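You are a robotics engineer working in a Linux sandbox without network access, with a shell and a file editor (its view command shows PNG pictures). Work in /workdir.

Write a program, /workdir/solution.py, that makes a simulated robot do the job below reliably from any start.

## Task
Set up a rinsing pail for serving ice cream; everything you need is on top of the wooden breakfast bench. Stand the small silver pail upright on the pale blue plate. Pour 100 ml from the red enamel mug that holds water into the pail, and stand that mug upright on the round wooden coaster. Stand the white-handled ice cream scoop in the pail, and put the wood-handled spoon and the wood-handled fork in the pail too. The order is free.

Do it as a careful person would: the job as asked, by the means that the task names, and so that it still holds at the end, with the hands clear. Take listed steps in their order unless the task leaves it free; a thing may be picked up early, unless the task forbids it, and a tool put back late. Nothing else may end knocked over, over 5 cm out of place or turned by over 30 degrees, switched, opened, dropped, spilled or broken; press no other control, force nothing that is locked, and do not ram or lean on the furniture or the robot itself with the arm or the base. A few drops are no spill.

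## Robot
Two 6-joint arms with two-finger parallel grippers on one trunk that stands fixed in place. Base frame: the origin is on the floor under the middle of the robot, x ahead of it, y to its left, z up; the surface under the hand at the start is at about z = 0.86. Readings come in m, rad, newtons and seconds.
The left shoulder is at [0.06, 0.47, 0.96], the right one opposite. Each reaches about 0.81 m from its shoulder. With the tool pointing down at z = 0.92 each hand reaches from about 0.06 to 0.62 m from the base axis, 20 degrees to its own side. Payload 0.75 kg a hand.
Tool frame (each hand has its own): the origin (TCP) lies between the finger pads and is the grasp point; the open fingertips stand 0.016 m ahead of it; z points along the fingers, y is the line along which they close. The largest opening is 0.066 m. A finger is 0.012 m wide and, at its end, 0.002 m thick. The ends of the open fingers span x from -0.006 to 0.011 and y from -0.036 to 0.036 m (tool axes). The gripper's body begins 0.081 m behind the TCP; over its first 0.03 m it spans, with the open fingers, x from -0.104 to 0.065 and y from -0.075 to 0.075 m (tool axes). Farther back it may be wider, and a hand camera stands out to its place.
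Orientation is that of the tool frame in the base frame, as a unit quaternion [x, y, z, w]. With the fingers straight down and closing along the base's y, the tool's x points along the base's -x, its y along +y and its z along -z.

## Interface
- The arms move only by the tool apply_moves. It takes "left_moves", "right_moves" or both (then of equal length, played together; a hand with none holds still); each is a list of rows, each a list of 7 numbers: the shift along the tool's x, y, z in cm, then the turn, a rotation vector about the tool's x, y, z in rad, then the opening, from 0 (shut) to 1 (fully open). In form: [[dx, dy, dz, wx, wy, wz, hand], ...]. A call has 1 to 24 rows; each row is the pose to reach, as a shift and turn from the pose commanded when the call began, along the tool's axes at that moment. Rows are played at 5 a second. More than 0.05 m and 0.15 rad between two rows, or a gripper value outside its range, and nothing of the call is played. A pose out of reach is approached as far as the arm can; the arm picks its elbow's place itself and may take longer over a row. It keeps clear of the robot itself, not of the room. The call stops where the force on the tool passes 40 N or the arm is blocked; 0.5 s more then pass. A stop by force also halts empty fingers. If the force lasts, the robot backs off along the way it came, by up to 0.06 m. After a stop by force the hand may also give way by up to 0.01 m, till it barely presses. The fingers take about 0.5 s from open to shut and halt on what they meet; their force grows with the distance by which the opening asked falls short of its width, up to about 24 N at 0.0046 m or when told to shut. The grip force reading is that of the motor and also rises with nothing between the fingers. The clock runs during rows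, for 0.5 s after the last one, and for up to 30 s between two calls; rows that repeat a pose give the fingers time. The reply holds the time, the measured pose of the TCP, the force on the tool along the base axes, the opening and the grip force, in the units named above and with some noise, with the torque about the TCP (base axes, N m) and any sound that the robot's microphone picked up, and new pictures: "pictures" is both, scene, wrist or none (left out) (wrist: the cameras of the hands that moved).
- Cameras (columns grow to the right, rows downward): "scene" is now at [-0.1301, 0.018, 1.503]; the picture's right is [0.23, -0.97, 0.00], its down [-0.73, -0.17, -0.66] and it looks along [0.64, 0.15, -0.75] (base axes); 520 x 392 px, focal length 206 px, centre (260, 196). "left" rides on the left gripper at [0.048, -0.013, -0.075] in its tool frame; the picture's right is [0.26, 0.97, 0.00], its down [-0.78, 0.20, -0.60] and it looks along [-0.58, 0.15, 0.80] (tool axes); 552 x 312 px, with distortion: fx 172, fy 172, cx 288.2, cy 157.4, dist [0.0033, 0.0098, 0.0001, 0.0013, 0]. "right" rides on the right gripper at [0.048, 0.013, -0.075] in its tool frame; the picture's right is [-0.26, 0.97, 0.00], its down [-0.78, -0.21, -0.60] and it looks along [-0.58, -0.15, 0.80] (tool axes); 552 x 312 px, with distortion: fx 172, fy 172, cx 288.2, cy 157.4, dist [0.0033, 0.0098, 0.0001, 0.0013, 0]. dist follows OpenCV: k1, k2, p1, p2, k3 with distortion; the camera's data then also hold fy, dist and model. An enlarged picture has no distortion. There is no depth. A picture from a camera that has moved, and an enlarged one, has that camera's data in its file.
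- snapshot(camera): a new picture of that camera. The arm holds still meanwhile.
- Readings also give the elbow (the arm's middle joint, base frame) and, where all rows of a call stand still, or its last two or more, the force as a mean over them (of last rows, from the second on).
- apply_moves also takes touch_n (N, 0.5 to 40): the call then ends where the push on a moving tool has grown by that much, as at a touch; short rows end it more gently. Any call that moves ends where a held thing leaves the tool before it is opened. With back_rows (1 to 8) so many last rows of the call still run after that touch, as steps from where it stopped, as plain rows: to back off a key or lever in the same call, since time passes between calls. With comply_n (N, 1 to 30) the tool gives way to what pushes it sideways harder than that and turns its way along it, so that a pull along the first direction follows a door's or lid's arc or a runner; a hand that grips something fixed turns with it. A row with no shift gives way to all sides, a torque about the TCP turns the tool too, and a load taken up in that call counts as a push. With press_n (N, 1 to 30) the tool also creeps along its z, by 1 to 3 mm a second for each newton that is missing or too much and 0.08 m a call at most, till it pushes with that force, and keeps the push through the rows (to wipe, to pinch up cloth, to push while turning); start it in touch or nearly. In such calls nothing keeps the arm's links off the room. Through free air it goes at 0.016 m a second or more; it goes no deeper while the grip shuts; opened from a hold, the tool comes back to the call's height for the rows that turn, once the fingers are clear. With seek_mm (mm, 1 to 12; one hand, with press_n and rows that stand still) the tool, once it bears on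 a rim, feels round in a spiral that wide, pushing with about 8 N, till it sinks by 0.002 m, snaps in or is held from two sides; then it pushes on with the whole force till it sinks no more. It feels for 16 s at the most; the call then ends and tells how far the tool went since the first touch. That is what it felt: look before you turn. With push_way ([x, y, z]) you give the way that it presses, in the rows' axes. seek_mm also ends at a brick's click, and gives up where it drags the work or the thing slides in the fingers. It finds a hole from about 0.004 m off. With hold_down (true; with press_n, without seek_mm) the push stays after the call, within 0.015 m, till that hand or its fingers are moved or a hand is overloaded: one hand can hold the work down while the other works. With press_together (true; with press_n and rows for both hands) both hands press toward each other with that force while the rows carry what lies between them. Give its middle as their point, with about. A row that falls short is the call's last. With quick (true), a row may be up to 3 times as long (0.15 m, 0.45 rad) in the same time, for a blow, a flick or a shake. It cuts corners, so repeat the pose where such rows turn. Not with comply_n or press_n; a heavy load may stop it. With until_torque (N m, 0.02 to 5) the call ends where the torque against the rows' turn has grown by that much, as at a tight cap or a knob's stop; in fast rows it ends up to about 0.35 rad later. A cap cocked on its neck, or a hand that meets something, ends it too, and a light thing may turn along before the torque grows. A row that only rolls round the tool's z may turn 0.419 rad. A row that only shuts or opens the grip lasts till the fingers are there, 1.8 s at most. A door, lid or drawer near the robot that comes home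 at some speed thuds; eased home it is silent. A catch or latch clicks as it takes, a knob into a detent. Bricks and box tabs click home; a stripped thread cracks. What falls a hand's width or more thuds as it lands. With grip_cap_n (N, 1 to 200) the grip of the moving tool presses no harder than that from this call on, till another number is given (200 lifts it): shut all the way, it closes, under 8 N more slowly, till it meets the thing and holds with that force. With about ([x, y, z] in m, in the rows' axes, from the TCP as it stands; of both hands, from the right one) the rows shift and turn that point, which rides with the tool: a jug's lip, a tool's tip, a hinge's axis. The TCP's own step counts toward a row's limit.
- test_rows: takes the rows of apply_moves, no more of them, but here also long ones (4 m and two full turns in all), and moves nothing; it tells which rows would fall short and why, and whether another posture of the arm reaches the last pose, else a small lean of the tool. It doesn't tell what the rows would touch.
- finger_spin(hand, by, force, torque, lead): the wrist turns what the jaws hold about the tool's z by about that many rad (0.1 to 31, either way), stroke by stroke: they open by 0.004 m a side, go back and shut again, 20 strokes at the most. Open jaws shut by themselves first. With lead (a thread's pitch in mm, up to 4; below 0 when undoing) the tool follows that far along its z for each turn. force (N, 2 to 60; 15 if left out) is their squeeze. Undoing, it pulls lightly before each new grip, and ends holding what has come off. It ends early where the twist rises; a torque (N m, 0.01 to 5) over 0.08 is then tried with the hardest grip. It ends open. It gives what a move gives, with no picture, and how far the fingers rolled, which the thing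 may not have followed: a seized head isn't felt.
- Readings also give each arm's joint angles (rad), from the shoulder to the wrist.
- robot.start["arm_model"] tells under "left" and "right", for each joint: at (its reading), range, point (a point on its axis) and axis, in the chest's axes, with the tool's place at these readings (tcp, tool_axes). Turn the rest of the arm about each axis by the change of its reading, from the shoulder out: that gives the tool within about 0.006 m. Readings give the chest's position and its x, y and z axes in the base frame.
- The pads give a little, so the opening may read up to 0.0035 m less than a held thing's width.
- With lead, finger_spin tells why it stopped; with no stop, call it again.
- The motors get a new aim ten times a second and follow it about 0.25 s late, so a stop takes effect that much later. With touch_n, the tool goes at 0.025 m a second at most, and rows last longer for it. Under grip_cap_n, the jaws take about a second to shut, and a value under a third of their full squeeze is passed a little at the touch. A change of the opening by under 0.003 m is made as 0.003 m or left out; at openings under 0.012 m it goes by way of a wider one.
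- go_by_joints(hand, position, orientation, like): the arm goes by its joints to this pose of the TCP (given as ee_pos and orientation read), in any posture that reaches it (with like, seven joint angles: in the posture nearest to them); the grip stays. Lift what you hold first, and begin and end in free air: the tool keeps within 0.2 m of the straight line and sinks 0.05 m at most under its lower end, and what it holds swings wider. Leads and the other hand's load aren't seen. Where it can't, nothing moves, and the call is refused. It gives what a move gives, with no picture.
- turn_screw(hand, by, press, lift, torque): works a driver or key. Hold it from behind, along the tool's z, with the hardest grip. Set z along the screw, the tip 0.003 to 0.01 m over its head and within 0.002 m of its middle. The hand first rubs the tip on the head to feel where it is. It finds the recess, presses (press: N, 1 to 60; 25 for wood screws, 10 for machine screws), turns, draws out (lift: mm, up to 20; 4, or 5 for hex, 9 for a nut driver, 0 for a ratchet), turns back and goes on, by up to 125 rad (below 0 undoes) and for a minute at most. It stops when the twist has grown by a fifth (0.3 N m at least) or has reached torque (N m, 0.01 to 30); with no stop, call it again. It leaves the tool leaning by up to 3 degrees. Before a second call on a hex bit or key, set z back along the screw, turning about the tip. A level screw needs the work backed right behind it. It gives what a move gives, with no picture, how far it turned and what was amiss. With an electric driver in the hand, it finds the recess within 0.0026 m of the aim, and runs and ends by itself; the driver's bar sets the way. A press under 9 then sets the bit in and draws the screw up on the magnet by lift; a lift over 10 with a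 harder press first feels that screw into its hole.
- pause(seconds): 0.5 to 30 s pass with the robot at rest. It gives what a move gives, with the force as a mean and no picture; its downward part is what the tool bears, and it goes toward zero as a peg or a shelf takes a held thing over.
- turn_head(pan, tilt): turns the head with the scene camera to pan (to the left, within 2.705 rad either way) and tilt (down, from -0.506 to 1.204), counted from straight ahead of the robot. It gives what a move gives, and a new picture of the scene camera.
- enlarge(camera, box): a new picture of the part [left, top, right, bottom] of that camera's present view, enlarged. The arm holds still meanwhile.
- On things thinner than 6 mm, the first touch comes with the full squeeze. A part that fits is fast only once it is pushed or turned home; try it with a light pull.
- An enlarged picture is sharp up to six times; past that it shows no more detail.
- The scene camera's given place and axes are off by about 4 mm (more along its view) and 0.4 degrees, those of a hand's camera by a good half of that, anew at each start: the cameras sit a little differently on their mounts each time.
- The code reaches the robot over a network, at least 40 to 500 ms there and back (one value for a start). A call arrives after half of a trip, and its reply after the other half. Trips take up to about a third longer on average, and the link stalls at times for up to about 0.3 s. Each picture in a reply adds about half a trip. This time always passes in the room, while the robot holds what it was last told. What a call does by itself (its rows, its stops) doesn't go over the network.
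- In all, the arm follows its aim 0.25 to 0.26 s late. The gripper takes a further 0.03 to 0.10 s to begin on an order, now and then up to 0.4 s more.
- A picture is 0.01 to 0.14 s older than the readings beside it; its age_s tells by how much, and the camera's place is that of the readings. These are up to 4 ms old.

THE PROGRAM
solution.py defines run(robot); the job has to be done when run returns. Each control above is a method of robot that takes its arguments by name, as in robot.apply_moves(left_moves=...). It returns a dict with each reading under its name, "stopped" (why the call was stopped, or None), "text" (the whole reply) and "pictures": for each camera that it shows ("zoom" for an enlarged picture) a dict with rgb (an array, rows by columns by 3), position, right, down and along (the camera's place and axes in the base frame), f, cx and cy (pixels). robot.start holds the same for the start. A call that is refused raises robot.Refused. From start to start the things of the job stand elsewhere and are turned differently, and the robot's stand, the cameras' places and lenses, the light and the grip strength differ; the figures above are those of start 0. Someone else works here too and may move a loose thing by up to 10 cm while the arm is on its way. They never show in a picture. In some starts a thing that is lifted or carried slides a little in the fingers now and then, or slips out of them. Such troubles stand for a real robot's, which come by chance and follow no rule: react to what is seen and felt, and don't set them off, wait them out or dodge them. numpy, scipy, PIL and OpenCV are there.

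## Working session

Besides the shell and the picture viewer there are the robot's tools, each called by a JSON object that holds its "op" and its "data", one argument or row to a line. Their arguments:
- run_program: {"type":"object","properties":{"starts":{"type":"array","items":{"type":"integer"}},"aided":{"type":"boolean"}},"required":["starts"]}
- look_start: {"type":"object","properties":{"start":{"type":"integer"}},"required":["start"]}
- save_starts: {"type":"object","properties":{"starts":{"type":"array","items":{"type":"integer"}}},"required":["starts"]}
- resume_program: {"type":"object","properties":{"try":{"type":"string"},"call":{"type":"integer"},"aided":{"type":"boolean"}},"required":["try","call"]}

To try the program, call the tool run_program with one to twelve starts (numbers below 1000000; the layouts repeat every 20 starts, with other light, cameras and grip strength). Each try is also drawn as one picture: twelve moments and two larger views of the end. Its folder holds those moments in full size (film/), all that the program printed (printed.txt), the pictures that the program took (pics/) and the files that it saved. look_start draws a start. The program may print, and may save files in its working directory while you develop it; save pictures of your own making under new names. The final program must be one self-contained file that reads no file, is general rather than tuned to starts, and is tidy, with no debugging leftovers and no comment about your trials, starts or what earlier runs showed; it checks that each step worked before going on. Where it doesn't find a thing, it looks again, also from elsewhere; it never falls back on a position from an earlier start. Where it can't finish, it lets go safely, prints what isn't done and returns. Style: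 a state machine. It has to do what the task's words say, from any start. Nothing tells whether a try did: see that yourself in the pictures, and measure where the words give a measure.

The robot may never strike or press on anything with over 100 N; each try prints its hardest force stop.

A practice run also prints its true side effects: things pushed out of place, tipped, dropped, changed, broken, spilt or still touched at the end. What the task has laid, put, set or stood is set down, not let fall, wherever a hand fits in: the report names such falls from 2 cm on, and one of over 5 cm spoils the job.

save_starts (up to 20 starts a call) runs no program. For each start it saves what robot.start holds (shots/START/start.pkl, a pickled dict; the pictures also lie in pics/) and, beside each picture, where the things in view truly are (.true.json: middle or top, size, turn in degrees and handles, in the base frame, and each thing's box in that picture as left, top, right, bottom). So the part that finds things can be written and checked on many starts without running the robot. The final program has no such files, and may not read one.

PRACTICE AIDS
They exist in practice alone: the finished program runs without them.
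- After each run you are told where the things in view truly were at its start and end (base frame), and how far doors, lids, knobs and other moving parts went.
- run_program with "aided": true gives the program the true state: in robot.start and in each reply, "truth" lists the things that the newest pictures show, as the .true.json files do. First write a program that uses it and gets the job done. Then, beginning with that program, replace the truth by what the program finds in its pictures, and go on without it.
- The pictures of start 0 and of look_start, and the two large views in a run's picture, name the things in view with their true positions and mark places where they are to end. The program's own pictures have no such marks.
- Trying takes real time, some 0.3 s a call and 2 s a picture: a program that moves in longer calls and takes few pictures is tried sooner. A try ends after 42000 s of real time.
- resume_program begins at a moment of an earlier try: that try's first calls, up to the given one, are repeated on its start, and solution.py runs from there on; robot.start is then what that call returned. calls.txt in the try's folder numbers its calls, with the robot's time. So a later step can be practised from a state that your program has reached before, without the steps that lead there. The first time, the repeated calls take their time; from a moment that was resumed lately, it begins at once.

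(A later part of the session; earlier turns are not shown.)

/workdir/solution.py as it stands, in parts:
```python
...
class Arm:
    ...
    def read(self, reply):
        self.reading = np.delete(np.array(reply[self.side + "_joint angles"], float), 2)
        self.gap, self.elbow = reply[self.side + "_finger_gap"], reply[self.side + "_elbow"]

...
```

```bash
cd /workdir; dev/mk.sh src/*.py exp/final_run.py && awk 'length>120' solution.py; wc -l solution.py; python3 -m pyflakes solution.py 2>&1 | head; grep -n -i -E "open\(|pickle|truth|debug|trial|start [0-9]|run0|TODO|import os|time\." solution.py; python3 - <<'EOF'
import ast,re
s=open('/workdir/solution.py').read()
t=ast.parse(s)
names=set()
for n in ast.walk(t):
    if isinstance(n,(ast.FunctionDef,ast.ClassDef)): names.add(n.name)
    if isinstance(n,ast.Name) and isinstance(n.ctx,ast.Store): names.add(n.id)
    if isinstance(n,ast.Attribute) and isinstance(n.ctx,ast.Store): names.add(n.attr)
print([n for n in names if len(re.findall(r'\b'+n+r'\b',s))<2])
EOF
sed -n 40,158p src/a_head.py; cat src/b_view.py src/d_eyes.py src/e_find.py
```

```text
1577 solution.py
python3.13: No module named pyflakes
['__getitem__', '__matmul__']
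    return rot(np.multiply.outer(angle, [1.0, 0.0, 0.0]))


def rot_y(angle):
    return rot(np.multiply.outer(angle, [0.0, 1.0, 0.0]))


def rot_z(angle):
    return rot(np.multiply.outer(angle, UP))


def heading(angle):
    return np.stack([np.cos(angle), np.sin(angle), np.zeros_like(angle)], -1)


def bearing(v):
    return np.arctan2(v[..., 1], v[..., 0])


def apart(a, b):
    """The level distance between two points."""
    return np.linalg.norm((a - b) * LEVEL, axis=-1)


def all_round(count):
    return np.linspace(0, 2 * math.pi, count, endpoint=False)


def ring(radius, count=48, z=0.0):
    return radius * heading(all_round(count)) + z * UP


def combinations(*choices):
    return np.array(list(itertools.product(*choices)))


def first(pair):
    return pair[0]


class Pose:
    """A rigid transform, or a batch of them: position p and rotation matrix R."""

    def __init__(self, p=(0.0, 0.0, 0.0), R=np.eye(3)):
        p, R = np.asarray(p, float), np.asarray(R, float)
        self.p, self.R = p + 0 * R[..., 0], R + 0 * p[..., None]

    def __matmul__(self, other):
        return Pose(self.p + (self.R @ other.p[..., None])[..., 0], self.R @ other.R)

    def __getitem__(self, index):
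        return Pose(self.p[index], self.R[index])

    def inverse(self):
        return Pose(R=self.R.swapaxes(-1, -2)) @ Pose(-self.p)

    def map(self, points):
        return np.asarray(points) @ self.R.swapaxes(-1, -2) + (self.p[:, None] if self.p.ndim > 1 else self.p)

    def shifted(self, by):
        return Pose(self.p + by, self.R)

    def backed(self, distance):
        return self @ Pose(-distance * UP)

    def turned(self, R, about):
        return Pose(about, R) @ self.shifted(-about)

    def toward(self, other, share):
        turn = rotvec(self.R.T @ other.R)
        return Pose(self.p + np.multiply.outer(share, other.p - self.p), self.R @ rot(np.multiply.outer(share, turn)))

    def gap(self, other):
        """The distance and the angle to another pose."""
        turn = rotvec(self.R.swapaxes(-1, -2) @ other.R)
        return np.linalg.norm([other.p - self.p, turn], axis=-1).T


class Chain:
    """Closed-form kinematics of one six-joint arm, for one posture or a batch."""

    UPPER, FORE, HAND, CRANK = 0.3058, 0.300, 0.200, 0.196
    LOW = np.array([-3.054, -1.815, 0.035, -3.054, -1.833, -3.054])
    HIGH = np.array([3.054, 1.222, 3.107, 3.054, 2.199, 3.054])
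    EASY_ELBOW = 1.1  # in a straighter arm, the joints' friction reads as a great force

    def __init__(self, side, mount_error=np.zeros(6)):
        s = -1.0 if side == "left" else 1.0
        self.shoulder = np.array([0.06, -0.47 * s, 0.96]) + mount_error[:3]
        self.mount = rot(mount_error[3:])
        self.mirror = np.array([s, 1, 1, s, 1, s])

    def forward(self, joints):
        q = (joints * self.mirror).T
        waist = self.mount @ rot_z(q[0])
        upper, fore = waist @ rot_y(q[1] + self.CRANK), waist @ rot_y(q[1] + q[2])
        R = fore @ rot_z(q[3]) @ rot_y(q[4]) @ rot_z(q[5])
        return Pose(self.shoulder + (self.UPPER * upper + self.FORE * fore + self.HAND * R)[..., 2], R)

    def inverse(self, pose):
        """The joints for a pose; a pose that is too far gives the stretched arm."""
        w = (pose.backed(self.HAND).p - self.shoulder) @ self.mount
        cosine = ((w ** 2).sum(-1) - self.UPPER ** 2 - self.FORE ** 2) / (2 * self.UPPER * self.FORE)
        bend = np.arccos(np.clip(cosine, -1, 1))
        upper = np.arccos(unit(w)[..., 2]) - np.arctan2(self.FORE * np.sin(bend), self.UPPER + self.FORE * np.cos(bend))
        M = (self.mount @ rot_z(bearing(w)) @ rot_y(upper + bend)).swapaxes(-1, -2) @ pose.R
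        q = [bearing(w), upper - self.CRANK, bend + self.CRANK, bearing(M[..., 2]),
             np.arccos(np.clip(M[..., 2, 2], -1, 1)), np.arctan2(M[..., 2, 1], -M[..., 2, 0])]
        return np.array(q).T * self.mirror

    def room(self, joints):
        """How far, in rad, a posture is from joint ends, stretched arm, straight wrist and hand on forearm."""
        q = joints.T
        return np.min([np.minimum(joints - self.LOW, self.HIGH - joints).min(-1) - 0.03, q[2] - self.CRANK - 0.15,
                       q[4] - 0.15, np.maximum(1.65 - q[4], 2.4 - np.abs(q[5]))], 0)


class Setback(Exception):
    """A step did not go as planned."""


# ---------------------------------------------------------------- pictures

class View:
    """One picture with its camera model, and for each pixel how far nothing known blocks the sight."""

    FAR = 9.0

    def __init__(self, picture):
        self.rgb = np.ascontiguousarray(picture["rgb"], np.uint8)
        u, _, vt = np.linalg.svd(np.array([picture["right"], picture["down"], picture["along"]], float).T)
        self.pose = self.given = Pose(picture["position"], u @ vt)
        self.f = float(picture["f"])
        self.centre = np.array([picture["cx"], picture["cy"]], float) - 0.5
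        self.size = np.array(self.rgb.shape[1::-1])
        self.sight = np.full(self.rgb.shape[:2], self.FAR, np.float32)
        if picture.get("dist") is not None:
            K = np.array([[self.f, 0, self.centre[0]], [0, self.f, self.centre[1]], [0, 0, 1]])
            self.rgb, sight = (cv2.undistort(image, K, np.array(picture["dist"])) for image in (self.rgb, self.sight))
            self.sight = cv2.erode(sight, disc(3))

    def colours(self):
        return Colours(self.rgb)

    def project(self, points):
        c = (np.asarray(points) - self.pose.p) @ self.pose.R
        return self.centre + self.f * c[..., :2] / np.maximum(c[..., 2:], 1e-4)

    def rays(self, pixels):
        xy = (np.asarray(pixels, float) - self.centre) / self.f
        return np.concatenate([xy, np.ones(xy.shape[:-1] + (1,))], -1) @ self.pose.R.T

    def at_height(self, pixels, z):
        d = self.rays(pixels)
        return self.pose.p + d * (z - self.pose.p[2]) / d[..., 2:]

    def sample(self, image, pixels, mode=cv2.INTER_LINEAR):
        uv = np.clip(pixels, -1e4, 1e4).astype(np.float32).reshape(len(pixels), -1, 2)
        values = cv2.remap(image, uv, None, mode, borderMode=cv2.BORDER_REPLICATE)
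        return values.reshape(pixels.shape[:-1] + image.shape[2:])

    def at(self, image, points):
        """The values of an image of this view at points in space."""
        return self.sample(image, self.project(points))

    def sees(self, points):
        pixels = self.project(points)
        free = self.sample(self.sight, pixels, cv2.INTER_NEAREST) > (points - self.pose.p) @ self.pose.R[:, 2]
        return free & np.all((pixels >= 1) & (pixels <= self.size - 2), -1)

    def behind(self, cloud, radius):
        """The same view, with the sight blocked by balls of that radius."""
        view = copy.copy(self)
        view.colours, blocked = self.colours, np.full_like(self.sight, self.FAR)
        depths, pixels = (cloud - self.pose.p) @ self.pose.R[:, 2], np.rint(self.project(cloud)).astype(int)
        for i in np.argsort(-depths)[:np.sum(depths > 0.025)]:
            cv2.circle(blocked, pixels[i].tolist(), round(self.f * radius / depths[i]), depths[i], -1)
        view.sight = np.minimum(self.sight, blocked)
        return view


def stitch(views):
    """Joins enlarged pictures taken from one camera pose; the middle of each counts most."""
    whole = copy.copy(views[0])
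    corners = np.concatenate([whole.f / view.f * ([(0, 0), view.size] - view.centre) for view in views])
    whole.centre, whole.size = -corners.min(0), np.ptp(corners, axis=0).astype(int)
    offsets = np.stack(np.meshgrid(*map(np.arange, whole.size)), -1) - whole.centre
    total, weights = 0.0, 1e-6
    for view in views:
        pixels = view.centre + offsets * view.f / whole.f
        weight = np.maximum(np.minimum(pixels, view.size - 1 - pixels).min(-1, keepdims=True), 0)
        total, weights = total + weight * view.sample(view.rgb, pixels), weights + weight
    whole.rgb = np.rint(total / weights).astype(np.uint8)
    whole.sight = np.float32(whole.FAR) * (weights[..., 0] > 2)
    return whole


class Grid:
    """A level raster over the bench; rows run along x and columns along y."""

    def __init__(self, x0, x1, y0, y1, step):
        self.origin, self.step = np.array([x0, y0]), step
        self.shape = (int(round((x1 - x0) / step)), int(round((y1 - y0) / step)))

    def place(self, row, column, z):
        row, column = np.broadcast_arrays(row, column)
        return np.stack([self.origin[0] + row * self.step, self.origin[1] + column * self.step,
                         np.full(row.shape, z)], -1)

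    def points(self, z):
        return self.place(np.arange(self.shape[0])[:, None], np.arange(self.shape[1])[None], z)

    def plan(self, view, z):
        """The picture as seen from straight above at height z, and where it is valid."""
        return view.at(view.rgb, self.points(z)), view.sees(self.points(z))


def blur(image, sigma):
    return cv2.GaussianBlur(image.astype(np.float32), (0, 0), sigma)


def disc(radius):
    return cv2.getStructuringElement(cv2.MORPH_ELLIPSE, (2 * radius + 1,) * 2)


# ---------------------------------------------------------------- looking and calibrating

def wood_grain(rgb, valid):
    """The bench's grain with even contrast, and where there is wood to show it."""
    red, green, blue = np.moveaxis(blur(rgb, 1.0), -1, 0)
    wood = valid & (red > 70) & (red > 1.15 * blue) & (green > blue) & (green > 0.5 * red)
    wood = cv2.erode(wood.astype(np.uint8), disc(3)).astype(np.float32)
    shade = np.log(rgb[..., 1:].mean(-1) + 10) * wood
    fine, coarse = (blur(shade, s) / (blur(wood, s) + 1e-4) for s in (1.0, 3.5))
    detail = (fine - coarse) * wood
    return (detail / np.sqrt(blur(detail ** 2, 6) + 0.004 ** 2)).astype(np.float32), wood


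def match_patches(reference, grain, wood, reach, half=18):
    """Cells of one grain picture and the cells of the reference that look the same."""
    pairs, edge = [], half + reach
    for r in range(edge, grain.shape[0] - edge, 14):
        for c in range(edge, grain.shape[1] - edge, 14):
            patch = np.s_[r - half:r + half + 1, c - half:c + half + 1]
            if wood[patch].mean() < 0.75:
                continue
            s = cv2.matchTemplate(reference[r - edge:r + edge + 1, c - edge:c + edge + 1], grain[patch], cv2.TM_CCORR)
            i, j = np.unravel_index(s.argmax(), s.shape)
            if s[i, j] > 0.3 * grain[patch].size and 0 < i < 2 * reach and 0 < j < 2 * reach:
                pairs.append((r, c, r + i - reach + vertex(*s[i - 1:i + 2, j]),
                              c + j - reach + vertex(*s[i, j - 1:j + 2])))
    return np.array(pairs).reshape(-1, 4).T


def vertex(before, peak, after):
    """Where the parabola through three evenly spaced values has its top."""
    return 0.5 * (after - before) / np.maximum(2 * peak - before - after, 1e-9)


def on_bench(camera, rays):
    d = rays @ camera.R.T
    return (camera.p + d * (BENCH_Z - camera.p[2]) / d[:, 2:])[:, :2]


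def nudge(pose, error):
    return pose @ Pose(error[..., :3], rot(error[..., 3:]))


class Eyes:
    """Takes pictures, and calibrates cameras and joints by the wood grain that all cameras see."""

    HEAD = (0.2, 0.9)
    POSTURES = np.array([[-0.15, -0.05, 1.55, -0.45, 1.95, -1.25], [0.95, -0.8, 2.35, -0.9, 1.35, -1.0],
                         [1.0, 0.35, 1.15, -0.75, 1.95, -1.95], [0.7, 0.1, 1.6, 0.95, 0.9, 1.3],
                         [-0.15, -0.05, 1.5, 0.15, 2.0, 0.85]])
    SCENE_SPREAD = [0.004, 0.004, 0.01, 0.005, 0.005, 0.005]
    JOINT_SPREAD = [0.012, 0.005, 0.008, 0.035, 0.022, 0.045]
    HAND_SPREAD = [0.002, 0.002, 0.003, 0.003, 0.003, 0.003]
    MOUNT_SPREAD = [0.002, 0.002, 0.001, 0.005, 0.005, 0.001]
    SPREAD = np.array(SCENE_SPREAD + 2 * (JOINT_SPREAD + HAND_SPREAD + MOUNT_SPREAD))
    PART = {"left": slice(6, 24), "right": slice(24, 42)}

    def __init__(self, robot, arms):
        self.robot, self.arms = robot, arms
        self.errors = np.zeros(len(self.SPREAD))
        self.ties, self.bench, self.frame = [], None, None
        self.random = np.random.default_rng(0)

    def scene_view(self, picture):
        view = View(picture)
        view.pose = nudge(view.given, self.errors[:6])
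        return view

    def hand_camera(self, arm, reading, given, errors):
        offsets, camera, mount = errors[self.PART[arm.side]].reshape(3, 6)
        tool = Chain(arm.side, mount).forward(reading + offsets)
        return nudge(tool @ arm.nominal.forward(reading).inverse() @ given, camera)

    def enlarged(self, camera, frame, point, focal):
        half = frame.size / 2 * frame.f / focal
        middle = np.clip(frame.project(point), half, frame.size - half)
        return self.robot.enlarge(camera=camera, box=np.r_[middle - half, middle + half].tolist())["pictures"]["zoom"]

    def hand_view(self, arm, point=None, focal=None):
        """A picture of a hand's camera; enlarged to that focal length round a point if one is given."""
        arm.wait(0.5)
        view = View(self.robot.snapshot(camera=arm.side)["pictures"][arm.side])
        view.pose = self.hand_camera(arm, arm.reading, view.given, self.errors)
        if focal:
            view = View(self.enlarged(arm.side, view, point, focal))
            view.pose = self.hand_camera(arm, arm.reading, view.given, self.errors)
        return view

    def turn_head(self, pan, tilt):
        self.frame = self.scene_view(self.robot.turn_head(pan=pan, tilt=tilt)["pictures"]["scene"])

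    def close_up(self, point, focal):
        """A picture of the scene camera, enlarged to that focal length round a point."""
        return self.scene_view(self.enlarged("scene", self.frame, point, focal))

    def survey(self):
        """One wide, sharp picture of the bench as far as the arms reach."""
        return stitch([self.close_up([0.385, y, BENCH_Z], 760) for y in (0.6, 0.22, -0.1, -0.4)])

    def unblocked(self, view):
        """The view without what the arms hide."""
        return self.arms[0].blocking(self.arms[1].blocking(view))

    def lookouts(self, arm, point):
        """Tool poses from which the hand's camera looks down on a point past the fingers, and how aslant it looks."""
        start = self.robot.start
        tool = Pose(start[arm.side + "_ee_pos"], Rotation.from_quat(start[arm.side + "_orientation"]).as_matrix())
        side, tilt, roll = combinations(all_round(12), (0.1, 0.3, 0.5, 0.7), all_round(12)).T
        camera = Pose(point, rot_z(side) @ rot_y(math.pi - tilt) @ rot_z(roll)) @ Pose(-0.3 * UP, rot_x(-0.38))
        return camera @ View(start["pictures"][arm.side]).pose.inverse() @ tool, tilt

    def tie_points(self, view, tcp):
        """Rays of a hand picture and the places on the surveyed bench that they show."""
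        ahead = view.at_height(view.project(tcp), BENCH_Z) - tcp
        x, y = tcp[:2] + 0.7 * np.clip(ahead[:2], -0.1, 0.1)
        grid = Grid(x - 0.17, x + 0.17, y - 0.2, y + 0.2, 0.001)
        reference = wood_grain(*grid.plan(self.bench, BENCH_Z))[0]
        given, error, spread = view.pose, np.zeros(6), np.repeat([0.012, 0.06], 3)

        def moved(e):
            return given.turned(rot(e[3:]), tcp).shifted(e[:3])

        def miss(e):
            return (on_bench(moved(e), rays) - places[:, :2]) / (0.0006, 0.0012)

        for reach in (36, 8, 3):
            r, c, true_r, true_c = match_patches(reference, *wood_grain(*grid.plan(view, BENCH_Z)), reach)
            if len(r) < 25:
                return None
            rays = (grid.place(r, c, BENCH_Z) - view.pose.p) @ view.pose.R
            places = grid.place(true_r, true_c, BENCH_Z)
            if not error.any():
                now = miss(error)
                slope = np.stack([(miss(1e-5 * e) - now) / 1e-5 for e in np.eye(6)], -1)
                guesses = []
                for trio in self.random.integers(len(r), size=(400, 3)):
                    J = slope[trio].reshape(-1, 6)
                    guesses.append(-np.linalg.solve(J.T @ J + np.diag(4 / spread ** 2), J.T @ now[trio].ravel()))
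                error = max(guesses, key=lambda e: np.exp(-(miss(e) ** 2).sum(1) / 18).sum())
            error = least_squares(lambda e: np.r_[miss(e).ravel(), e / spread], error, loss="cauchy",
                                  f_scale=1.5, x_scale=spread).x
            view.pose = moved(error)
        good = np.flatnonzero(np.linalg.norm(miss(error), axis=1) < 2)
        if len(good) < max(35, 0.85 * len(rays)):
            return None
        good = self.random.permutation(good)[:40]
        return rays[good], places[good]

    def calibrate(self, arm):
        """Adds what a hand's camera sees now to the calibration. False if it saw too little wood."""
        view = self.hand_view(arm)
        points = self.tie_points(view, arm.pose.p)
        if points is None:
            return False
        scene, (rays, places) = self.bench, points
        self.ties.append((arm, arm.reading, view.given, rays, scene.given, scene.pose.inverse().map(places)))

        def misses(errors):
            parts = [on_bench(self.hand_camera(a, reading, hand, errors), hand_rays)
                     - on_bench(nudge(head, errors[:6]), head_rays)
                     for a, reading, hand, hand_rays, head, head_rays in self.ties]
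            return np.r_[np.concatenate(parts).ravel() / 0.0012, errors / self.SPREAD]

        self.errors = least_squares(misses, self.errors, x_scale=self.SPREAD, loss="soft_l1", f_scale=3, max_nfev=12).x
        for each in self.arms:
            each.offsets, _, mount = self.errors[self.PART[each.side]].reshape(3, 6)
            each.chain = Chain(each.side, mount)
        scene.pose = nudge(scene.given, self.errors[:6])
        return True


# ---------------------------------------------------------------- matching shapes to pictures

def ramp(value, zero, one):
    return np.clip((value - zero) / (one - zero), 0, 1).astype(np.float32)


class Colours:
    """How much each pixel of a picture looks like each material, judged against the bench's wood."""

    def __init__(self, rgb):
        red, green, blue = np.moveaxis(blur(rgb, 0.6) + 4, -1, 0)
        wood = (red > 70) & (red > 1.25 * blue) & (green > 1.1 * blue) & (green > 0.6 * red) & (red < 2.8 * blue)
        if wood.sum() < 200:
            wood = red > 0
        coolness = np.log(blue / red)
        coolness = 1 - coolness / min(-0.3, np.median(coolness[wood]))
        hue = np.log(green / blue) / np.maximum(np.log(red / blue), 0.1)
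        tinge = hue - np.median(hue[wood])
        self.shade = np.log(blur(rgb, 0.6) + 15)
        self.light = light = green / np.median(green[wood])
        self.grey = ramp(coolness, 0.35, 0.7) * ramp(light, 0.06, 0.1)
        self.pale = self.grey * ramp(light, 0.35, 0.7)
        self.red = ramp(green / red, 0.58, 0.45) * ramp((green - blue) / red, 0.3, 0.2)
        self.brown = ramp(light, 1.2, 0.8) * ramp(coolness, 0.8, 0.5) * ramp(hue, 0.2, 0.3) * ramp(tinge, 0.0, -0.07)
        self.wood = ramp(np.abs(coolness + 0.2), 0.95, 0.8) * ramp(light, 0.15, 0.25) * ramp(np.abs(tinge), 0.25, 0.15)


def ring_candidates(view, z, radius, area, count=10, step=0.002):
    """Middles of the level circles at height z along which the picture's edges run best."""
    grid = Grid(area[0] - radius, area[1] + radius, area[2] - radius, area[3] + radius, step)
    rgb, valid = grid.plan(view, z)
    shade = np.log(blur(rgb, 0.6) + 15)
    slope = cv2.Sobel(shade, -1, 0, 1) / 8 + 1j * cv2.Sobel(shade, -1, 1, 0) / 8
    edges = valid * (slope ** 2).sum(-1) / ((np.abs(slope) ** 2).sum(-1) + 0.1 ** 2)
    n = int(radius / step) + 4
    offset = np.arange(-n, n + 1)[:, None] + 1j * np.arange(-n, n + 1) + 1e-9
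    band = np.exp(-0.5 * (np.abs(offset) - radius / step) ** 2)
    kernel = band / band.sum() * (offset / np.abs(offset)) ** 2
    score = sum(cv2.filter2D(part(edges).astype(np.float32), -1, part(kernel), borderType=cv2.BORDER_CONSTANT)
                for part in (np.real, np.imag))
    rows, columns = np.nonzero(score == cv2.dilate(score, disc(6)))
    best = np.argsort(-score[rows, columns])[:count]
    return grid.place(rows[best], columns[best], z)


def search(score, guesses, steps):
    """Narrows in on the parameters with the best score(parameters, slack). Gives that score and them."""
    random = np.random.default_rng(0)
    for width in (3, 2.5, 2, 1.5, 1, 0.7, 0.5, 0.3, 0.2, 0):
        scores = score(guesses, 0.0014 + 0.0005 * width)
        order = np.argsort(-scores)[:12]
        best = guesses[order]
        guesses = np.r_[best, np.resize(best, (240, len(steps))) + width * random.normal(0, steps, (240, len(steps)))]
    return scores[order[0]], best[0]


def edge(view, points, across):
    """How clearly, from 0 to 1, the colour differs on the two sides of points."""
    step = view.at(view.colours.shade, points + across) - view.at(view.colours.shade, points - across)
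    step = np.linalg.norm(step - 0.6 * step.mean(-1, keepdims=True), axis=-1)
    return step / np.hypot(step, 0.15)


def outward(view, curves):
    """The directions in which curves that run anticlockwise are crossed in the picture."""
    return unit(np.cross(curves - view.pose.p, np.gradient(curves, axis=1)))


def seen_mean(seen, values):
    """The mean of values over the points that are seen; it counts for less where these are few."""
    return (values * seen).sum(1) / np.maximum(seen.sum(1), 0.5 * seen.shape[1])


def around(point, reach):
    return point[0] - reach, point[0] + reach, point[1] - reach, point[1] + reach
```

{"op": "run_program", "data": {
  "starts": [2020,2021,2022,2023,2024,2025,2026,2027,2028,2029]
}}

```text
start 2020: the program ran to its end; ended at 449 s after 238 calls; force stops 0; side effects: none; picture: runs/039_start2020/film.png
truly, at the start (base frame, m): ice pail middle [0.43, -0.03, 0.91], turned 90.0 degrees; dessert plate middle [0.39, 0.15, 0.866], turned 90.0 degrees; enamel camping mug middle [0.422, 0.351, 0.897], turned 81.0 degrees; birch coaster middle [0.424, 0.48, 0.864], turned 97.0 degrees; ice cream scoop middle [0.29, 0.451, 0.873], turned -113.0 degrees; wood-handled spoon middle [0.294, -0.073, 0.864], turned 62.0 degrees; wood-handled fork middle [0.33, -0.209, 0.864], turned 77.0 degrees; enamel water jug middle [0.573, -0.43, 0.945], turned -150.0 degrees; halved orange middle [0.558, 0.205, 0.892], turned 170.0 degrees; halved orange middle [0.558, 0.295, 0.892], turned -150.0 degrees; batter jug middle [0.583, -0.668, 0.92], turned -110.0 degrees; walnut middle [0.538, 0.432, 0.881], turned 130.0 degrees; stoneware mug middle [0.561, 0.025, 0.905], turned -120.0 degrees; small cutting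 board middle [0.6, 0.25, 0.867], turned 90.0 degrees; ground coffee jar middle [0.57, -0.23, 0.903], turned -90.0 degrees; walnut middle [0.568, 0.416, 0.881], turned -20.0 degrees
truly, at the end (base frame, m): ice pail middle [0.389, 0.146, 0.923], turned 75.0 degrees; dessert plate middle [0.39, 0.15, 0.866], turned 90.0 degrees; enamel camping mug middle [0.406, 0.475, 0.906], turned -165.0 degrees; birch coaster middle [0.424, 0.48, 0.864], turned 97.0 degrees; ice cream scoop middle [0.414, 0.165, 0.95], turned -105.0 degrees; wood-handled spoon middle [0.374, 0.131, 0.936], turned 25.0 degrees; wood-handled fork middle [0.393, 0.126, 0.943], turned 2.0 degrees
truly, parts that move: breakfast bench third top drawer slides from 0 (shut) to 710 (open) mm: 0 at the start, 0 to 0 on the way, 0 at the end; coffee mill crank turns from 0 (shut) to 360 (open) degrees: 0 at the start, 0 to 0 on the way, 0 at the end
The rinsing pail is set up, with about 98 ml of water.

start 2021: the program ran to its end; ended at 604 s after 267 calls; force stops 0; side effects: none; picture: runs/039_start2021/film.png
truly, at the start (base frame, m): ice pail middle [0.43, -0.03, 0.91], turned 90.0 degrees; dessert plate middle [0.39, 0.15, 0.866], turned 90.0 degrees; enamel camping mug middle [0.432, 0.324, 0.897], turned 81.0 degrees; birch coaster middle [0.406, 0.467, 0.864], turned 92.0 degrees; ice cream scoop middle [0.277, 0.41, 0.873], turned 85.0 degrees; wood-handled spoon middle [0.305, -0.223, 0.864], turned -106.0 degrees; wood-handled fork middle [0.336, -0.095, 0.864], turned 90.0 degrees; enamel water jug middle [0.573, -0.43, 0.945], turned -150.0 degrees; halved orange middle [0.558, 0.205, 0.892], turned 170.0 degrees; halved orange middle [0.558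, 0.295, 0.892], turned -150.0 degrees; batter jug middle [0.583, -0.668, 0.92], turned -110.0 degrees; stoneware mug middle [0.561, 0.025, 0.905], turned -120.0 degrees; small cutting board middle [0.6, 0.25, 0.867], turned 90.0 degrees; ground coffee jar middle [0.57, -0.23, 0.903], turned -90.0 degrees
truly, at the end (base frame, m): ice pail middle [0.389, 0.149, 0.923], turned 121.0 degrees; dessert plate middle [0.39, 0.15, 0.866], turned 90.0 degrees; enamel camping mug middle [0.385, 0.46, 0.906], turned -164.0 degrees; birch coaster middle [0.406, 0.467, 0.864], turned 92.0 degrees; ice cream scoop middle [0.395, 0.166, 0.948], turned -100.0 degrees; wood-handled spoon middle [0.357, 0.13, 0.959], turned 132.0 degrees; wood-handled fork middle [0.37, 0.126, 0.945], turned 173.0 degrees
truly, parts that move: breakfast bench third top drawer slides from 0 (shut) to 710 (open) mm: 0 at the start, 0 to 0 on the way, 0 at the end; coffee mill crank turns from 0 (shut) to 360 (open) degrees: 0 at the start, 0 to 0 on the way, 0 at the end; coffee brewer switch turns from 0 (shut) to 50 (open) degrees: -0 at the start, -0 to -0 on the way, -0 at the end
Setback in take: stopped in row 5 (left hand): the held thing left the tool; the commanded pose is now the measured one
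The rinsing pail is set up, with about 99 ml of water.

start 2022: the program ran to its end; ended at 584 s after 280 calls; force stops 0; side effects: none; picture: runs/039_start2022/film.png
truly, at the start (base frame, m): ice pail middle [0.43, 0.02, 0.91], turned 90.0 degrees; dessert plate middle [0.39, 0.2, 0.866], turned 90.0 degrees; enamel camping mug middle [0.4, 0.394, 0.897], turned 102.0 degrees; birch coaster middle [0.368, 0.621, 0.864], turned 27.0 degrees; ice cream scoop middle [0.271, 0.45, 0.873], turned 95.0 degrees; wood-handled spoon middle [0.322, -0.143, 0.864], turned 83.0 degrees; wood-handled fork middle [0.336, -0.045, 0.864], turned 90.0 degrees; enamel water jug middle [0.573, -0.38, 0.945], turned -150.0 degrees; halved orange middle [0.558, 0.345, 0.892], turned -150.0 degrees; halved orange middle [0.558, 0.255, 0.892], turned 170.0 degrees; batter jug middle [0.583, -0.618, 0.92], turned -110.0 degrees; walnut middle [0.538, 0.482, 0.881], turned 130.0 degrees; walnut middle [0.568, 0.466, 0.881], turned -20.0 degrees; small cutting board middle [0.6, 0.3, 0.867], turned 90.0 degrees; walnut middle [0.566, 0.501, 0.881], turned 80.0 degrees; stoneware mug middle [0.561, 0.075, 0.905], turned -120.0 degrees
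truly, at the end (base frame, m): ice pail middle [0.389, 0.202, 0.923], turned 120.0 degrees; dessert plate middle [0.39, 0.2, 0.866], turned 90.0 degrees; enamel camping mug middle [0.362, 0.639, 0.906], turned 105.0 degrees; birch coaster middle [0.368, 0.621, 0.864], turned 27.0 degrees; ice cream scoop middle [0.414, 0.223, 0.951], turned -100.0 degrees; wood-handled spoon middle [0.377, 0.228, 0.938], turned 141.0 degrees; wood-handled fork middle [0.397, 0.183, 0.943], turned 17.0 degrees
truly, parts that move: breakfast bench third top drawer slides from 0 (shut) to 710 (open) mm: 0 at the start, 0 to 0 on the way, 0 at the end; coffee mill crank turns from 0 (shut) to 360 (open) degrees: 0 at the start, 0 to 0 on the way, 0 at the end
The rinsing pail is set up, with about 99 ml of water.

start 2023: the program ran to its end; ended at 494 s after 262 calls; force stops 0; side effects: none; picture: runs/039_start2023/film.png
truly, at the start (base frame, m): ice pail middle [0.43, -0.08, 0.91], turned 90.0 degrees; dessert plate middle [0.39, 0.1, 0.866], turned 90.0 degrees; enamel camping mug middle [0.43, 0.298, 0.897], turned 90.0 degrees; birch coaster middle [0.434, 0.498, 0.864], turned -70.0 degrees; ice cream scoop middle [0.298, 0.314, 0.873], turned 108.0 degrees; wood-handled spoon middle [0.301, -0.308, 0.864], turned 154.0 degrees; wood-handled fork middle [0.336, -0.145, 0.864], turned 90.0 degrees; halved orange middle [0.558, 0.245, 0.892], turned -150.0 degrees; halved orange middle [0.558, 0.155, 0.892], turned 170.0 degrees; stoneware mug middle [0.561, -0.025, 0.905], turned -120.0 degrees; coffee bean jar middle [0.57, -0.15, 0.903], turned -90.0 degrees; walnut middle [0.538, 0.382, 0.881], turned 130.0 degrees; walnut middle [0.568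, 0.366, 0.881], turned -20.0 degrees; small cutting board middle [0.6, 0.2, 0.867], turned 90.0 degrees; walnut middle [0.566, 0.401, 0.881], turned 80.0 degrees; ground coffee jar middle [0.57, -0.28, 0.903], turned -90.0 degrees
truly, at the end (base frame, m): ice pail middle [0.391, 0.099, 0.923], turned 122.0 degrees; dessert plate middle [0.39, 0.1, 0.866], turned 90.0 degrees; enamel camping mug middle [0.431, 0.512, 0.906], turned 90.0 degrees; birch coaster middle [0.434, 0.498, 0.864], turned -70.0 degrees; ice cream scoop middle [0.422, 0.117, 0.951], turned -104.0 degrees; wood-handled spoon middle [0.384, 0.085, 0.936], turned -169.0 degrees; wood-handled fork middle [0.406, 0.081, 0.944], turned 52.0 degrees
truly, parts that move: waffle iron switch turns from 0 (shut) to 50 (open) degrees: -0 at the start, -0 to -0 on the way, -0 at the end; breakfast bench third top drawer slides from 0 (shut) to 710 (open) mm: 0 at the start, 0 to 0 on the way, 0 at the end; coffee mill crank turns from 0 (shut) to 360 (open) degrees: 0 at the start, 0 to 0 on the way, 0 at the end; coffee brewer switch turns from 0 (shut) to 50 (open) degrees: -0 at the start, -0 to -0 on the way, -0 at the end
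Setback in approach: the spoon has been moved
The rinsing pail is set up, with about 101 ml of water.

start 2024: the program ran to its end; ended at 489 s after 266 calls; force stops 0; side effects: none; picture: runs/039_start2024/film.png
truly, at the start (base frame, m): ice pail middle [0.38, 0.02, 0.91], turned 90.0 degrees; dessert plate middle [0.34, 0.2, 0.866], turned 90.0 degrees; enamel camping mug middle [0.368, 0.408, 0.897], turned -64.0 degrees; birch coaster middle [0.361, 0.622, 0.864], turned 75.0 degrees; ice cream scoop middle [0.255, 0.466, 0.873], turned -86.0 degrees; wood-handled spoon middle [0.218, 0.002, 0.864], turned 2.0 degrees; wood-handled fork middle [0.271, -0.147, 0.864], turned -82.0 degrees; enamel water jug middle [0.523, -0.38, 0.945], turned -150.0 degrees; walnut middle [0.488, 0.482, 0.881], turned 130.0 degrees; batter jug middle [0.533, -0.618, 0.92], turned -110.0 degrees; halved orange middle [0.508, 0.345, 0.892], turned -150.0 degrees; walnut middle [0.518, 0.466, 0.881], turned -20.0 degrees; walnut middle [0.516, 0.501, 0.881], turned 80.0 degrees; halved orange middle [0.508, 0.255, 0.892], turned 170.0 degrees; walnut middle [0.549, 0.483, 0.881], turned -170.0 degrees; nut dish middle [0.535, 0.51, 0.872], turned 90.0 degrees
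truly, at the end (base frame, m): ice pail middle [0.342, 0.204, 0.923], turned 128.0 degrees; dessert plate middle [0.34, 0.2, 0.866], turned 90.0 degrees; enamel camping mug middle [0.362, 0.607, 0.906], turned -75.0 degrees; birch coaster middle [0.361, 0.622, 0.864], turned 74.0 degrees; ice cream scoop middle [0.361, 0.22, 0.946], turned -114.0 degrees; wood-handled spoon middle [0.331, 0.188, 0.94], turned 18.0 degrees; wood-handled fork middle [0.346, 0.178, 0.944], turned -150.0 degrees
truly, parts that move: breakfast bench third top drawer slides from 0 (shut) to 710 (open) mm: 0 at the start, 0 to 0 on the way, 0 at the end; waffle iron lid turns from 0 (shut) to 100 (open) degrees: -0 at the start, -0 to -0 on the way, -0 at the end; coffee mill crank turns from 0 (shut) to 360 (open) degrees: 0 at the start, 0 to 0 on the way, 0 at the end
Setback in take: stopped in row 5 (right hand): the held thing left the tool; the commanded pose is now the measured one
The rinsing pail is set up, with about 99 ml of water.

start 2025: the program ran to its end; ended at 683 s after 331 calls; force stops 0; side effects: none; picture: runs/039_start2025/film.png
truly, at the start (base frame, m): ice pail middle [0.43, -0.03, 0.91], turned 90.0 degrees; dessert plate middle [0.39, 0.15, 0.866], turned 90.0 degrees; enamel camping mug middle [0.446, 0.354, 0.897], turned 88.0 degrees; birch coaster middle [0.42, 0.568, 0.864], turned -40.0 degrees; ice cream scoop middle [0.287, 0.386, 0.873], turned 88.0 degrees; wood-handled spoon middle [0.287, -0.254, 0.864], turned 45.0 degrees; wood-handled fork middle [0.345, -0.147, 0.864], turned -86.0 degrees; enamel water jug middle [0.573, -0.43, 0.945], turned -150.0 degrees; halved orange middle [0.558, 0.205, 0.892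], turned 170.0 degrees; halved orange middle [0.558, 0.295, 0.892], turned -150.0 degrees; batter jug middle [0.583, -0.668, 0.92], turned -110.0 degrees; stoneware mug middle [0.561, 0.025, 0.905], turned -120.0 degrees; walnut middle [0.538, 0.432, 0.881], turned 130.0 degrees; ground coffee jar middle [0.57, -0.23, 0.903], turned -90.0 degrees; small cutting board middle [0.6, 0.25, 0.867], turned 90.0 degrees
truly, at the end (base frame, m): ice pail middle [0.391, 0.147, 0.923], turned 74.0 degrees; dessert plate middle [0.39, 0.15, 0.866], turned 90.0 degrees; enamel camping mug middle [0.405, 0.554, 0.906], turned -128.0 degrees; birch coaster middle [0.42, 0.568, 0.864], turned -40.0 degrees; ice cream scoop middle [0.41, 0.174, 0.95], turned -85.0 degrees; wood-handled spoon middle [0.385, 0.16, 0.945], turned 111.0 degrees; wood-handled fork middle [0.403, 0.128, 0.942], turned -144.0 degrees
truly, parts that move: breakfast bench second top drawer slides from 0 (shut) to 710 (open) mm: 0 at the start, 0 to 0 on the way, 0 at the end; breakfast bench third top drawer slides from 0 (shut) to 710 (open) mm: 0 at the start, 0 to 0 on the way, 0 at the end
Setback in approach: the fork has been moved
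Setback in take: stopped in row 1 (right hand): the held thing left the tool; the commanded pose is now the measured one
The rinsing pail is set up, with about 103 ml of water.

start 2026: the program ran to its end; ended at 509 s after 280 calls; force stops 1, the hardest at 56 N; side effects: none; picture: runs/039_start2026/film.png
truly, at the start (base frame, m): ice pail middle [0.38, -0.03, 0.91], turned 90.0 degrees; dessert plate middle [0.34, 0.15, 0.866], turned 90.0 degrees; enamel camping mug middle [0.38, 0.348, 0.897], turned 90.0 degrees; birch coaster middle [0.366, 0.56, 0.864], turned 135.0 degrees; ice cream scoop middle [0.226, 0.415, 0.873], turned 77.0 degrees; wood-handled spoon middle [0.244, -0.21, 0.864], turned -71.0 degrees; wood-handled fork middle [0.286, -0.095, 0.864], turned 90.0 degrees; enamel water jug middle [0.523, -0.43, 0.945], turned -150.0 degrees; halved orange middle [0.508, 0.295, 0.892], turned -150.0 degrees; halved orange middle [0.508, 0.205, 0.892], turned 170.0 degrees; walnut middle [0.488, 0.432, 0.881], turned 130.0 degrees; walnut middle [0.518, 0.416, 0.881], turned -20.0 degrees; batter jug middle [0.533, -0.668, 0.92], turned -110.0 degrees; walnut middle [0.516, 0.451, 0.881], turned 80.0 degrees; small cutting board middle [0.55, 0.25, 0.867], turned 90.0 degrees; walnut middle [0.549, 0.433, 0.881], turned -170.0 degrees
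truly, at the end (base frame, m): ice pail middle [0.335, 0.146, 0.923], turned 66.0 degrees; dessert plate middle [0.34, 0.15, 0.866], turned 90.0 degrees; enamel camping mug middle [0.367, 0.576, 0.906], turned 70.0 degrees; birch coaster middle [0.366, 0.56, 0.864], turned 135.0 degrees; ice cream scoop middle [0.346, 0.163, 0.949], turned -98.0 degrees; wood-handled spoon middle [0.315, 0.129, 0.941], turned -140.0 degrees; wood-handled fork middle [0.332, 0.122, 0.945], turned 14.0 degrees
truly, parts that move: coffee mill crank turns from 0 (shut) to 360 (open) degrees: 0 at the start, 0 to 0 on the way, 0 at the end; breakfast bench third top drawer slides from 0 (shut) to 710 (open) mm: 0 at the start, 0 to 0 on the way, 0 at the end
Setback in take: stopped in row 1 (right hand): the force on the tool passed its limit at 56 N (the readings are from after the stop); the commanded pose is now the measured one
The rinsing pail is set up, with about 101 ml of water.

start 2027: the program ran to its end; ended at 585 s after 285 calls; force stops 0; side effects: none; picture: runs/039_start2027/film.png
truly, at the start (base frame, m): ice pail middle [0.38, -0.03, 0.91], turned 90.0 degrees; dessert plate middle [0.34, 0.15, 0.866], turned 90.0 degrees; enamel camping mug middle [0.379, 0.352, 0.897], turned -65.0 degrees; birch coaster middle [0.315, 0.54, 0.864], turned 115.0 degrees; ice cream scoop middle [0.26, 0.36, 0.873], turned 90.0 degrees; wood-handled spoon middle [0.236, -0.215, 0.864], turned -139.0 degrees; wood-handled fork middle [0.286, -0.095, 0.864], turned 90.0 degrees; enamel water jug middle [0.523, -0.43, 0.945], turned -150.0 degrees; halved orange middle [0.508, 0.295, 0.892], turned -150.0 degrees; walnut middle [0.488, 0.432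, 0.881], turned 130.0 degrees; halved orange middle [0.508, 0.205, 0.892], turned 170.0 degrees; walnut middle [0.518, 0.416, 0.881], turned -20.0 degrees; walnut middle [0.516, 0.451, 0.881], turned 80.0 degrees; walnut middle [0.549, 0.433, 0.881], turned -170.0 degrees; small cutting board middle [0.55, 0.25, 0.867], turned 90.0 degrees; batter jug middle [0.533, -0.668, 0.92], turned -110.0 degrees
truly, at the end (base frame, m): ice pail middle [0.331, 0.143, 0.923], turned 67.0 degrees; dessert plate middle [0.34, 0.15, 0.866], turned 90.0 degrees; enamel camping mug middle [0.298, 0.525, 0.906], turned -129.0 degrees; birch coaster middle [0.315, 0.54, 0.864], turned 115.0 degrees; ice cream scoop middle [0.352, 0.165, 0.949], turned -95.0 degrees; wood-handled spoon middle [0.315, 0.161, 0.939], turned 136.0 degrees; wood-handled fork middle [0.333, 0.122, 0.943], turned 8.0 degrees
truly, parts that move: breakfast bench third top drawer slides from 0 (shut) to 710 (open) mm: 0 at the start, 0 to 0 on the way, 0 at the end; coffee mill crank turns from 0 (shut) to 360 (open) degrees: 0 at the start, 0 to 0 on the way, 0 at the end; waffle iron switch turns from 0 (shut) to 50 (open) degrees: -0 at the start, -0 to -0 on the way, -0 at the end
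The rinsing pail is set up, with about 106 ml of water.

start 2028: the program ran to its end; ended at 590 s after 325 calls; force stops 0; side effects: none; picture: runs/039_start2028/film.png
truly, at the start (base frame, m): ice pail middle [0.48, 0.02, 0.91], turned 90.0 degrees; dessert plate middle [0.44, 0.2, 0.866], turned 90.0 degrees; enamel camping mug middle [0.48, 0.398, 0.897], turned 90.0 degrees; birch coaster middle [0.396, 0.575, 0.864], turned 107.0 degrees; ice cream scoop middle [0.36, 0.41, 0.873], turned 90.0 degrees; wood-handled spoon middle [0.343, -0.149, 0.864], turned 122.0 degrees; wood-handled fork middle [0.386, -0.045, 0.864], turned 90.0 degrees; halved orange middle [0.608, 0.255, 0.892], turned 170.0 degrees; enamel water jug middle [0.623, -0.38, 0.945], turned -150.0 degrees; halved orange middle [0.608, 0.345, 0.892], turned -150.0 degrees; batter jug middle [0.633, -0.618, 0.92], turned -110.0 degrees; walnut middle [0.588, 0.482, 0.881], turned 130.0 degrees
truly, at the end (base frame, m): ice pail middle [0.441, 0.2, 0.923], turned 122.0 degrees; dessert plate middle [0.44, 0.2, 0.866], turned 90.0 degrees; enamel camping mug middle [0.395, 0.592, 0.906], turned 89.0 degrees; birch coaster middle [0.396, 0.575, 0.864], turned 107.0 degrees; ice cream scoop middle [0.467, 0.222, 0.951], turned -97.0 degrees; wood-handled spoon middle [0.427, 0.226, 0.939], turned 128.0 degrees; wood-handled fork middle [0.453, 0.182, 0.943], turned 45.0 degrees
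truly, parts that move: breakfast bench third top drawer slides from 0 (shut) to 710 (open) mm: 0 at the start, 0 to 0 on the way, 0 at the end; coffee mill crank turns from 0 (shut) to 360 (open) degrees: 0 at the start, 0 to 0 on the way, 0 at the end
The rinsing pail is set up, with about 100 ml of water.

start 2029: the program ran to its end; ended at 477 s after 237 calls; force stops 0; side effects: none; picture: runs/039_start2029/film.png
truly, at the start (base frame, m): ice pail middle [0.38, 0.02, 0.91], turned 90.0 degrees; dessert plate middle [0.34, 0.2, 0.866], turned 90.0 degrees; enamel camping mug middle [0.35, 0.363, 0.897], turned -176.0 degrees; birch coaster middle [0.38, 0.492, 0.864], turned 90.0 degrees; ice cream scoop middle [0.277, 0.529, 0.873], turned -78.0 degrees; wood-handled spoon middle [0.243, 0.048, 0.864], turned -92.0 degrees; wood-handled fork middle [0.283, -0.111, 0.864], turned 115.0 degrees; walnut middle [0.488, 0.482, 0.881], turned 130.0 degrees; enamel water jug middle [0.523, -0.38, 0.945], turned -150.0 degrees; halved orange middle [0.508, 0.345, 0.892], turned -150.0 degrees; walnut middle [0.518, 0.466, 0.881], turned -20.0 degrees; walnut middle [0.516, 0.501, 0.881], turned 80.0 degrees; batter jug middle [0.533, -0.618, 0.92], turned -110.0 degrees; walnut middle [0.549, 0.483, 0.881], turned -170.0 degrees; halved orange middle [0.508, 0.255, 0.892], turned 170.0 degrees; walnut middle [0.548, 0.518, 0.881], turned -70.0 degrees
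truly, at the end (base frame, m): ice pail middle [0.322, 0.201, 0.923], turned 61.0 degrees; dessert plate middle [0.34, 0.2, 0.866], turned 90.0 degrees; enamel camping mug middle [0.371, 0.505, 0.906], turned 120.0 degrees; birch coaster middle [0.38, 0.492, 0.864], turned 90.0 degrees; ice cream scoop middle [0.345, 0.22, 0.949], turned -106.0 degrees; wood-handled spoon middle [0.308, 0.19, 0.938], turned 1.0 degrees; wood-handled fork middle [0.323, 0.175, 0.943], turned -162.0 degrees
truly, parts that move: breakfast bench third top drawer slides from 0 (shut) to 710 (open) mm: 0 at the start, 0 to 0 on the way, 0 at the end
The rinsing pail is set up, with about 99 ml of water.
```

```bash
cd /workdir; rm -rf src_run039; cp -r src src_run039; cp solution.py src_run039/solution.txt; cat dev/end.py; export OMP_NUM_THREADS=1; python3 dev/end.py runs/039_start202*; ls -la /tmp/a.png; ls runs/039_start2026; grep -n -i -B12 -A3 "passed its limit" runs/039_start2026/calls.txt | cut -c1-260
```

```text
# usage: end.py RUNS : last sharp scene pictures of mug and pail (needs no log)
exec(open('/workdir/dev/S.py').read())
def load_pic(f):
    d=json.load(open(f[:-4]+'.json')); d['rgb']=cv2.imread(f)[:,:,::-1].copy(); return d
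if __name__=='__main__':
  ims=[]
  for d in [d for p in sys.argv[1:] for d in sorted(glob.glob('/workdir/runs/%s*'%p))]:
    F=[f for f in sorted(glob.glob(d+'/pics/*zoom.png')) if abs(json.load(open(f[:-4]+'.json'))['f']-760)<8][-4:]
    v=stitch([View(load_pic(f)) for f in F]); lay=int(d.split('start')[1])%20
    T={o['name']:np.array(o['centre']) for o in json.load(open('/workdir/shots/%d/pics/000_scene.true.json'%lay))['things']}
    im=np.hstack([crop(v,T['birch coaster']+.03*UP,125,1.5)[:,80:-80],crop(v,T['dessert plate']+.07*UP,125,1.5)[:,15:-15]]); ims.append(text(np.ascontiguousarray(im),os.path.basename(d)))
  sheet(ims,3)
calls.txt
film
film.png
pics
printed.txt
solution.pyTraceback (most recent call last):
  File "/workdir/dev/end.py", line 12, in <module>
    sheet(ims,3)
    ~~~~~^^^^^^^
  File "/workdir/dev/L.py", line 17, in sheet
    h=max(i.shape[0] for i in ims); w=max(i.shape[1] for i in ims); rows=(len(ims)+cols-1)//cols
ValueError: max() iterable argument is empty
ls: cannot access '/tmp/a.png': No such file or directory
```

View /tmp/a.png

```text
The path /tmp/a.png does not exist. Please provide a valid path.
```

```bash
cd /workdir && export OMP_NUM_THREADS=1; python3 dev/end.py 039; ls -la /tmp/a.png; head -3 runs/039_start2026/calls.txt | cut -c1-300; grep -n -i -E "stop|limit" runs/039_start2026/calls.txt | cut -c1-200
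```

```text
-rw-r--r-- 1 agent agent 3044702 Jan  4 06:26 /tmp/a.png
1 3.0 s go_by_joints
2 5.3 s go_by_joints
3 6.4 s turn_head
```

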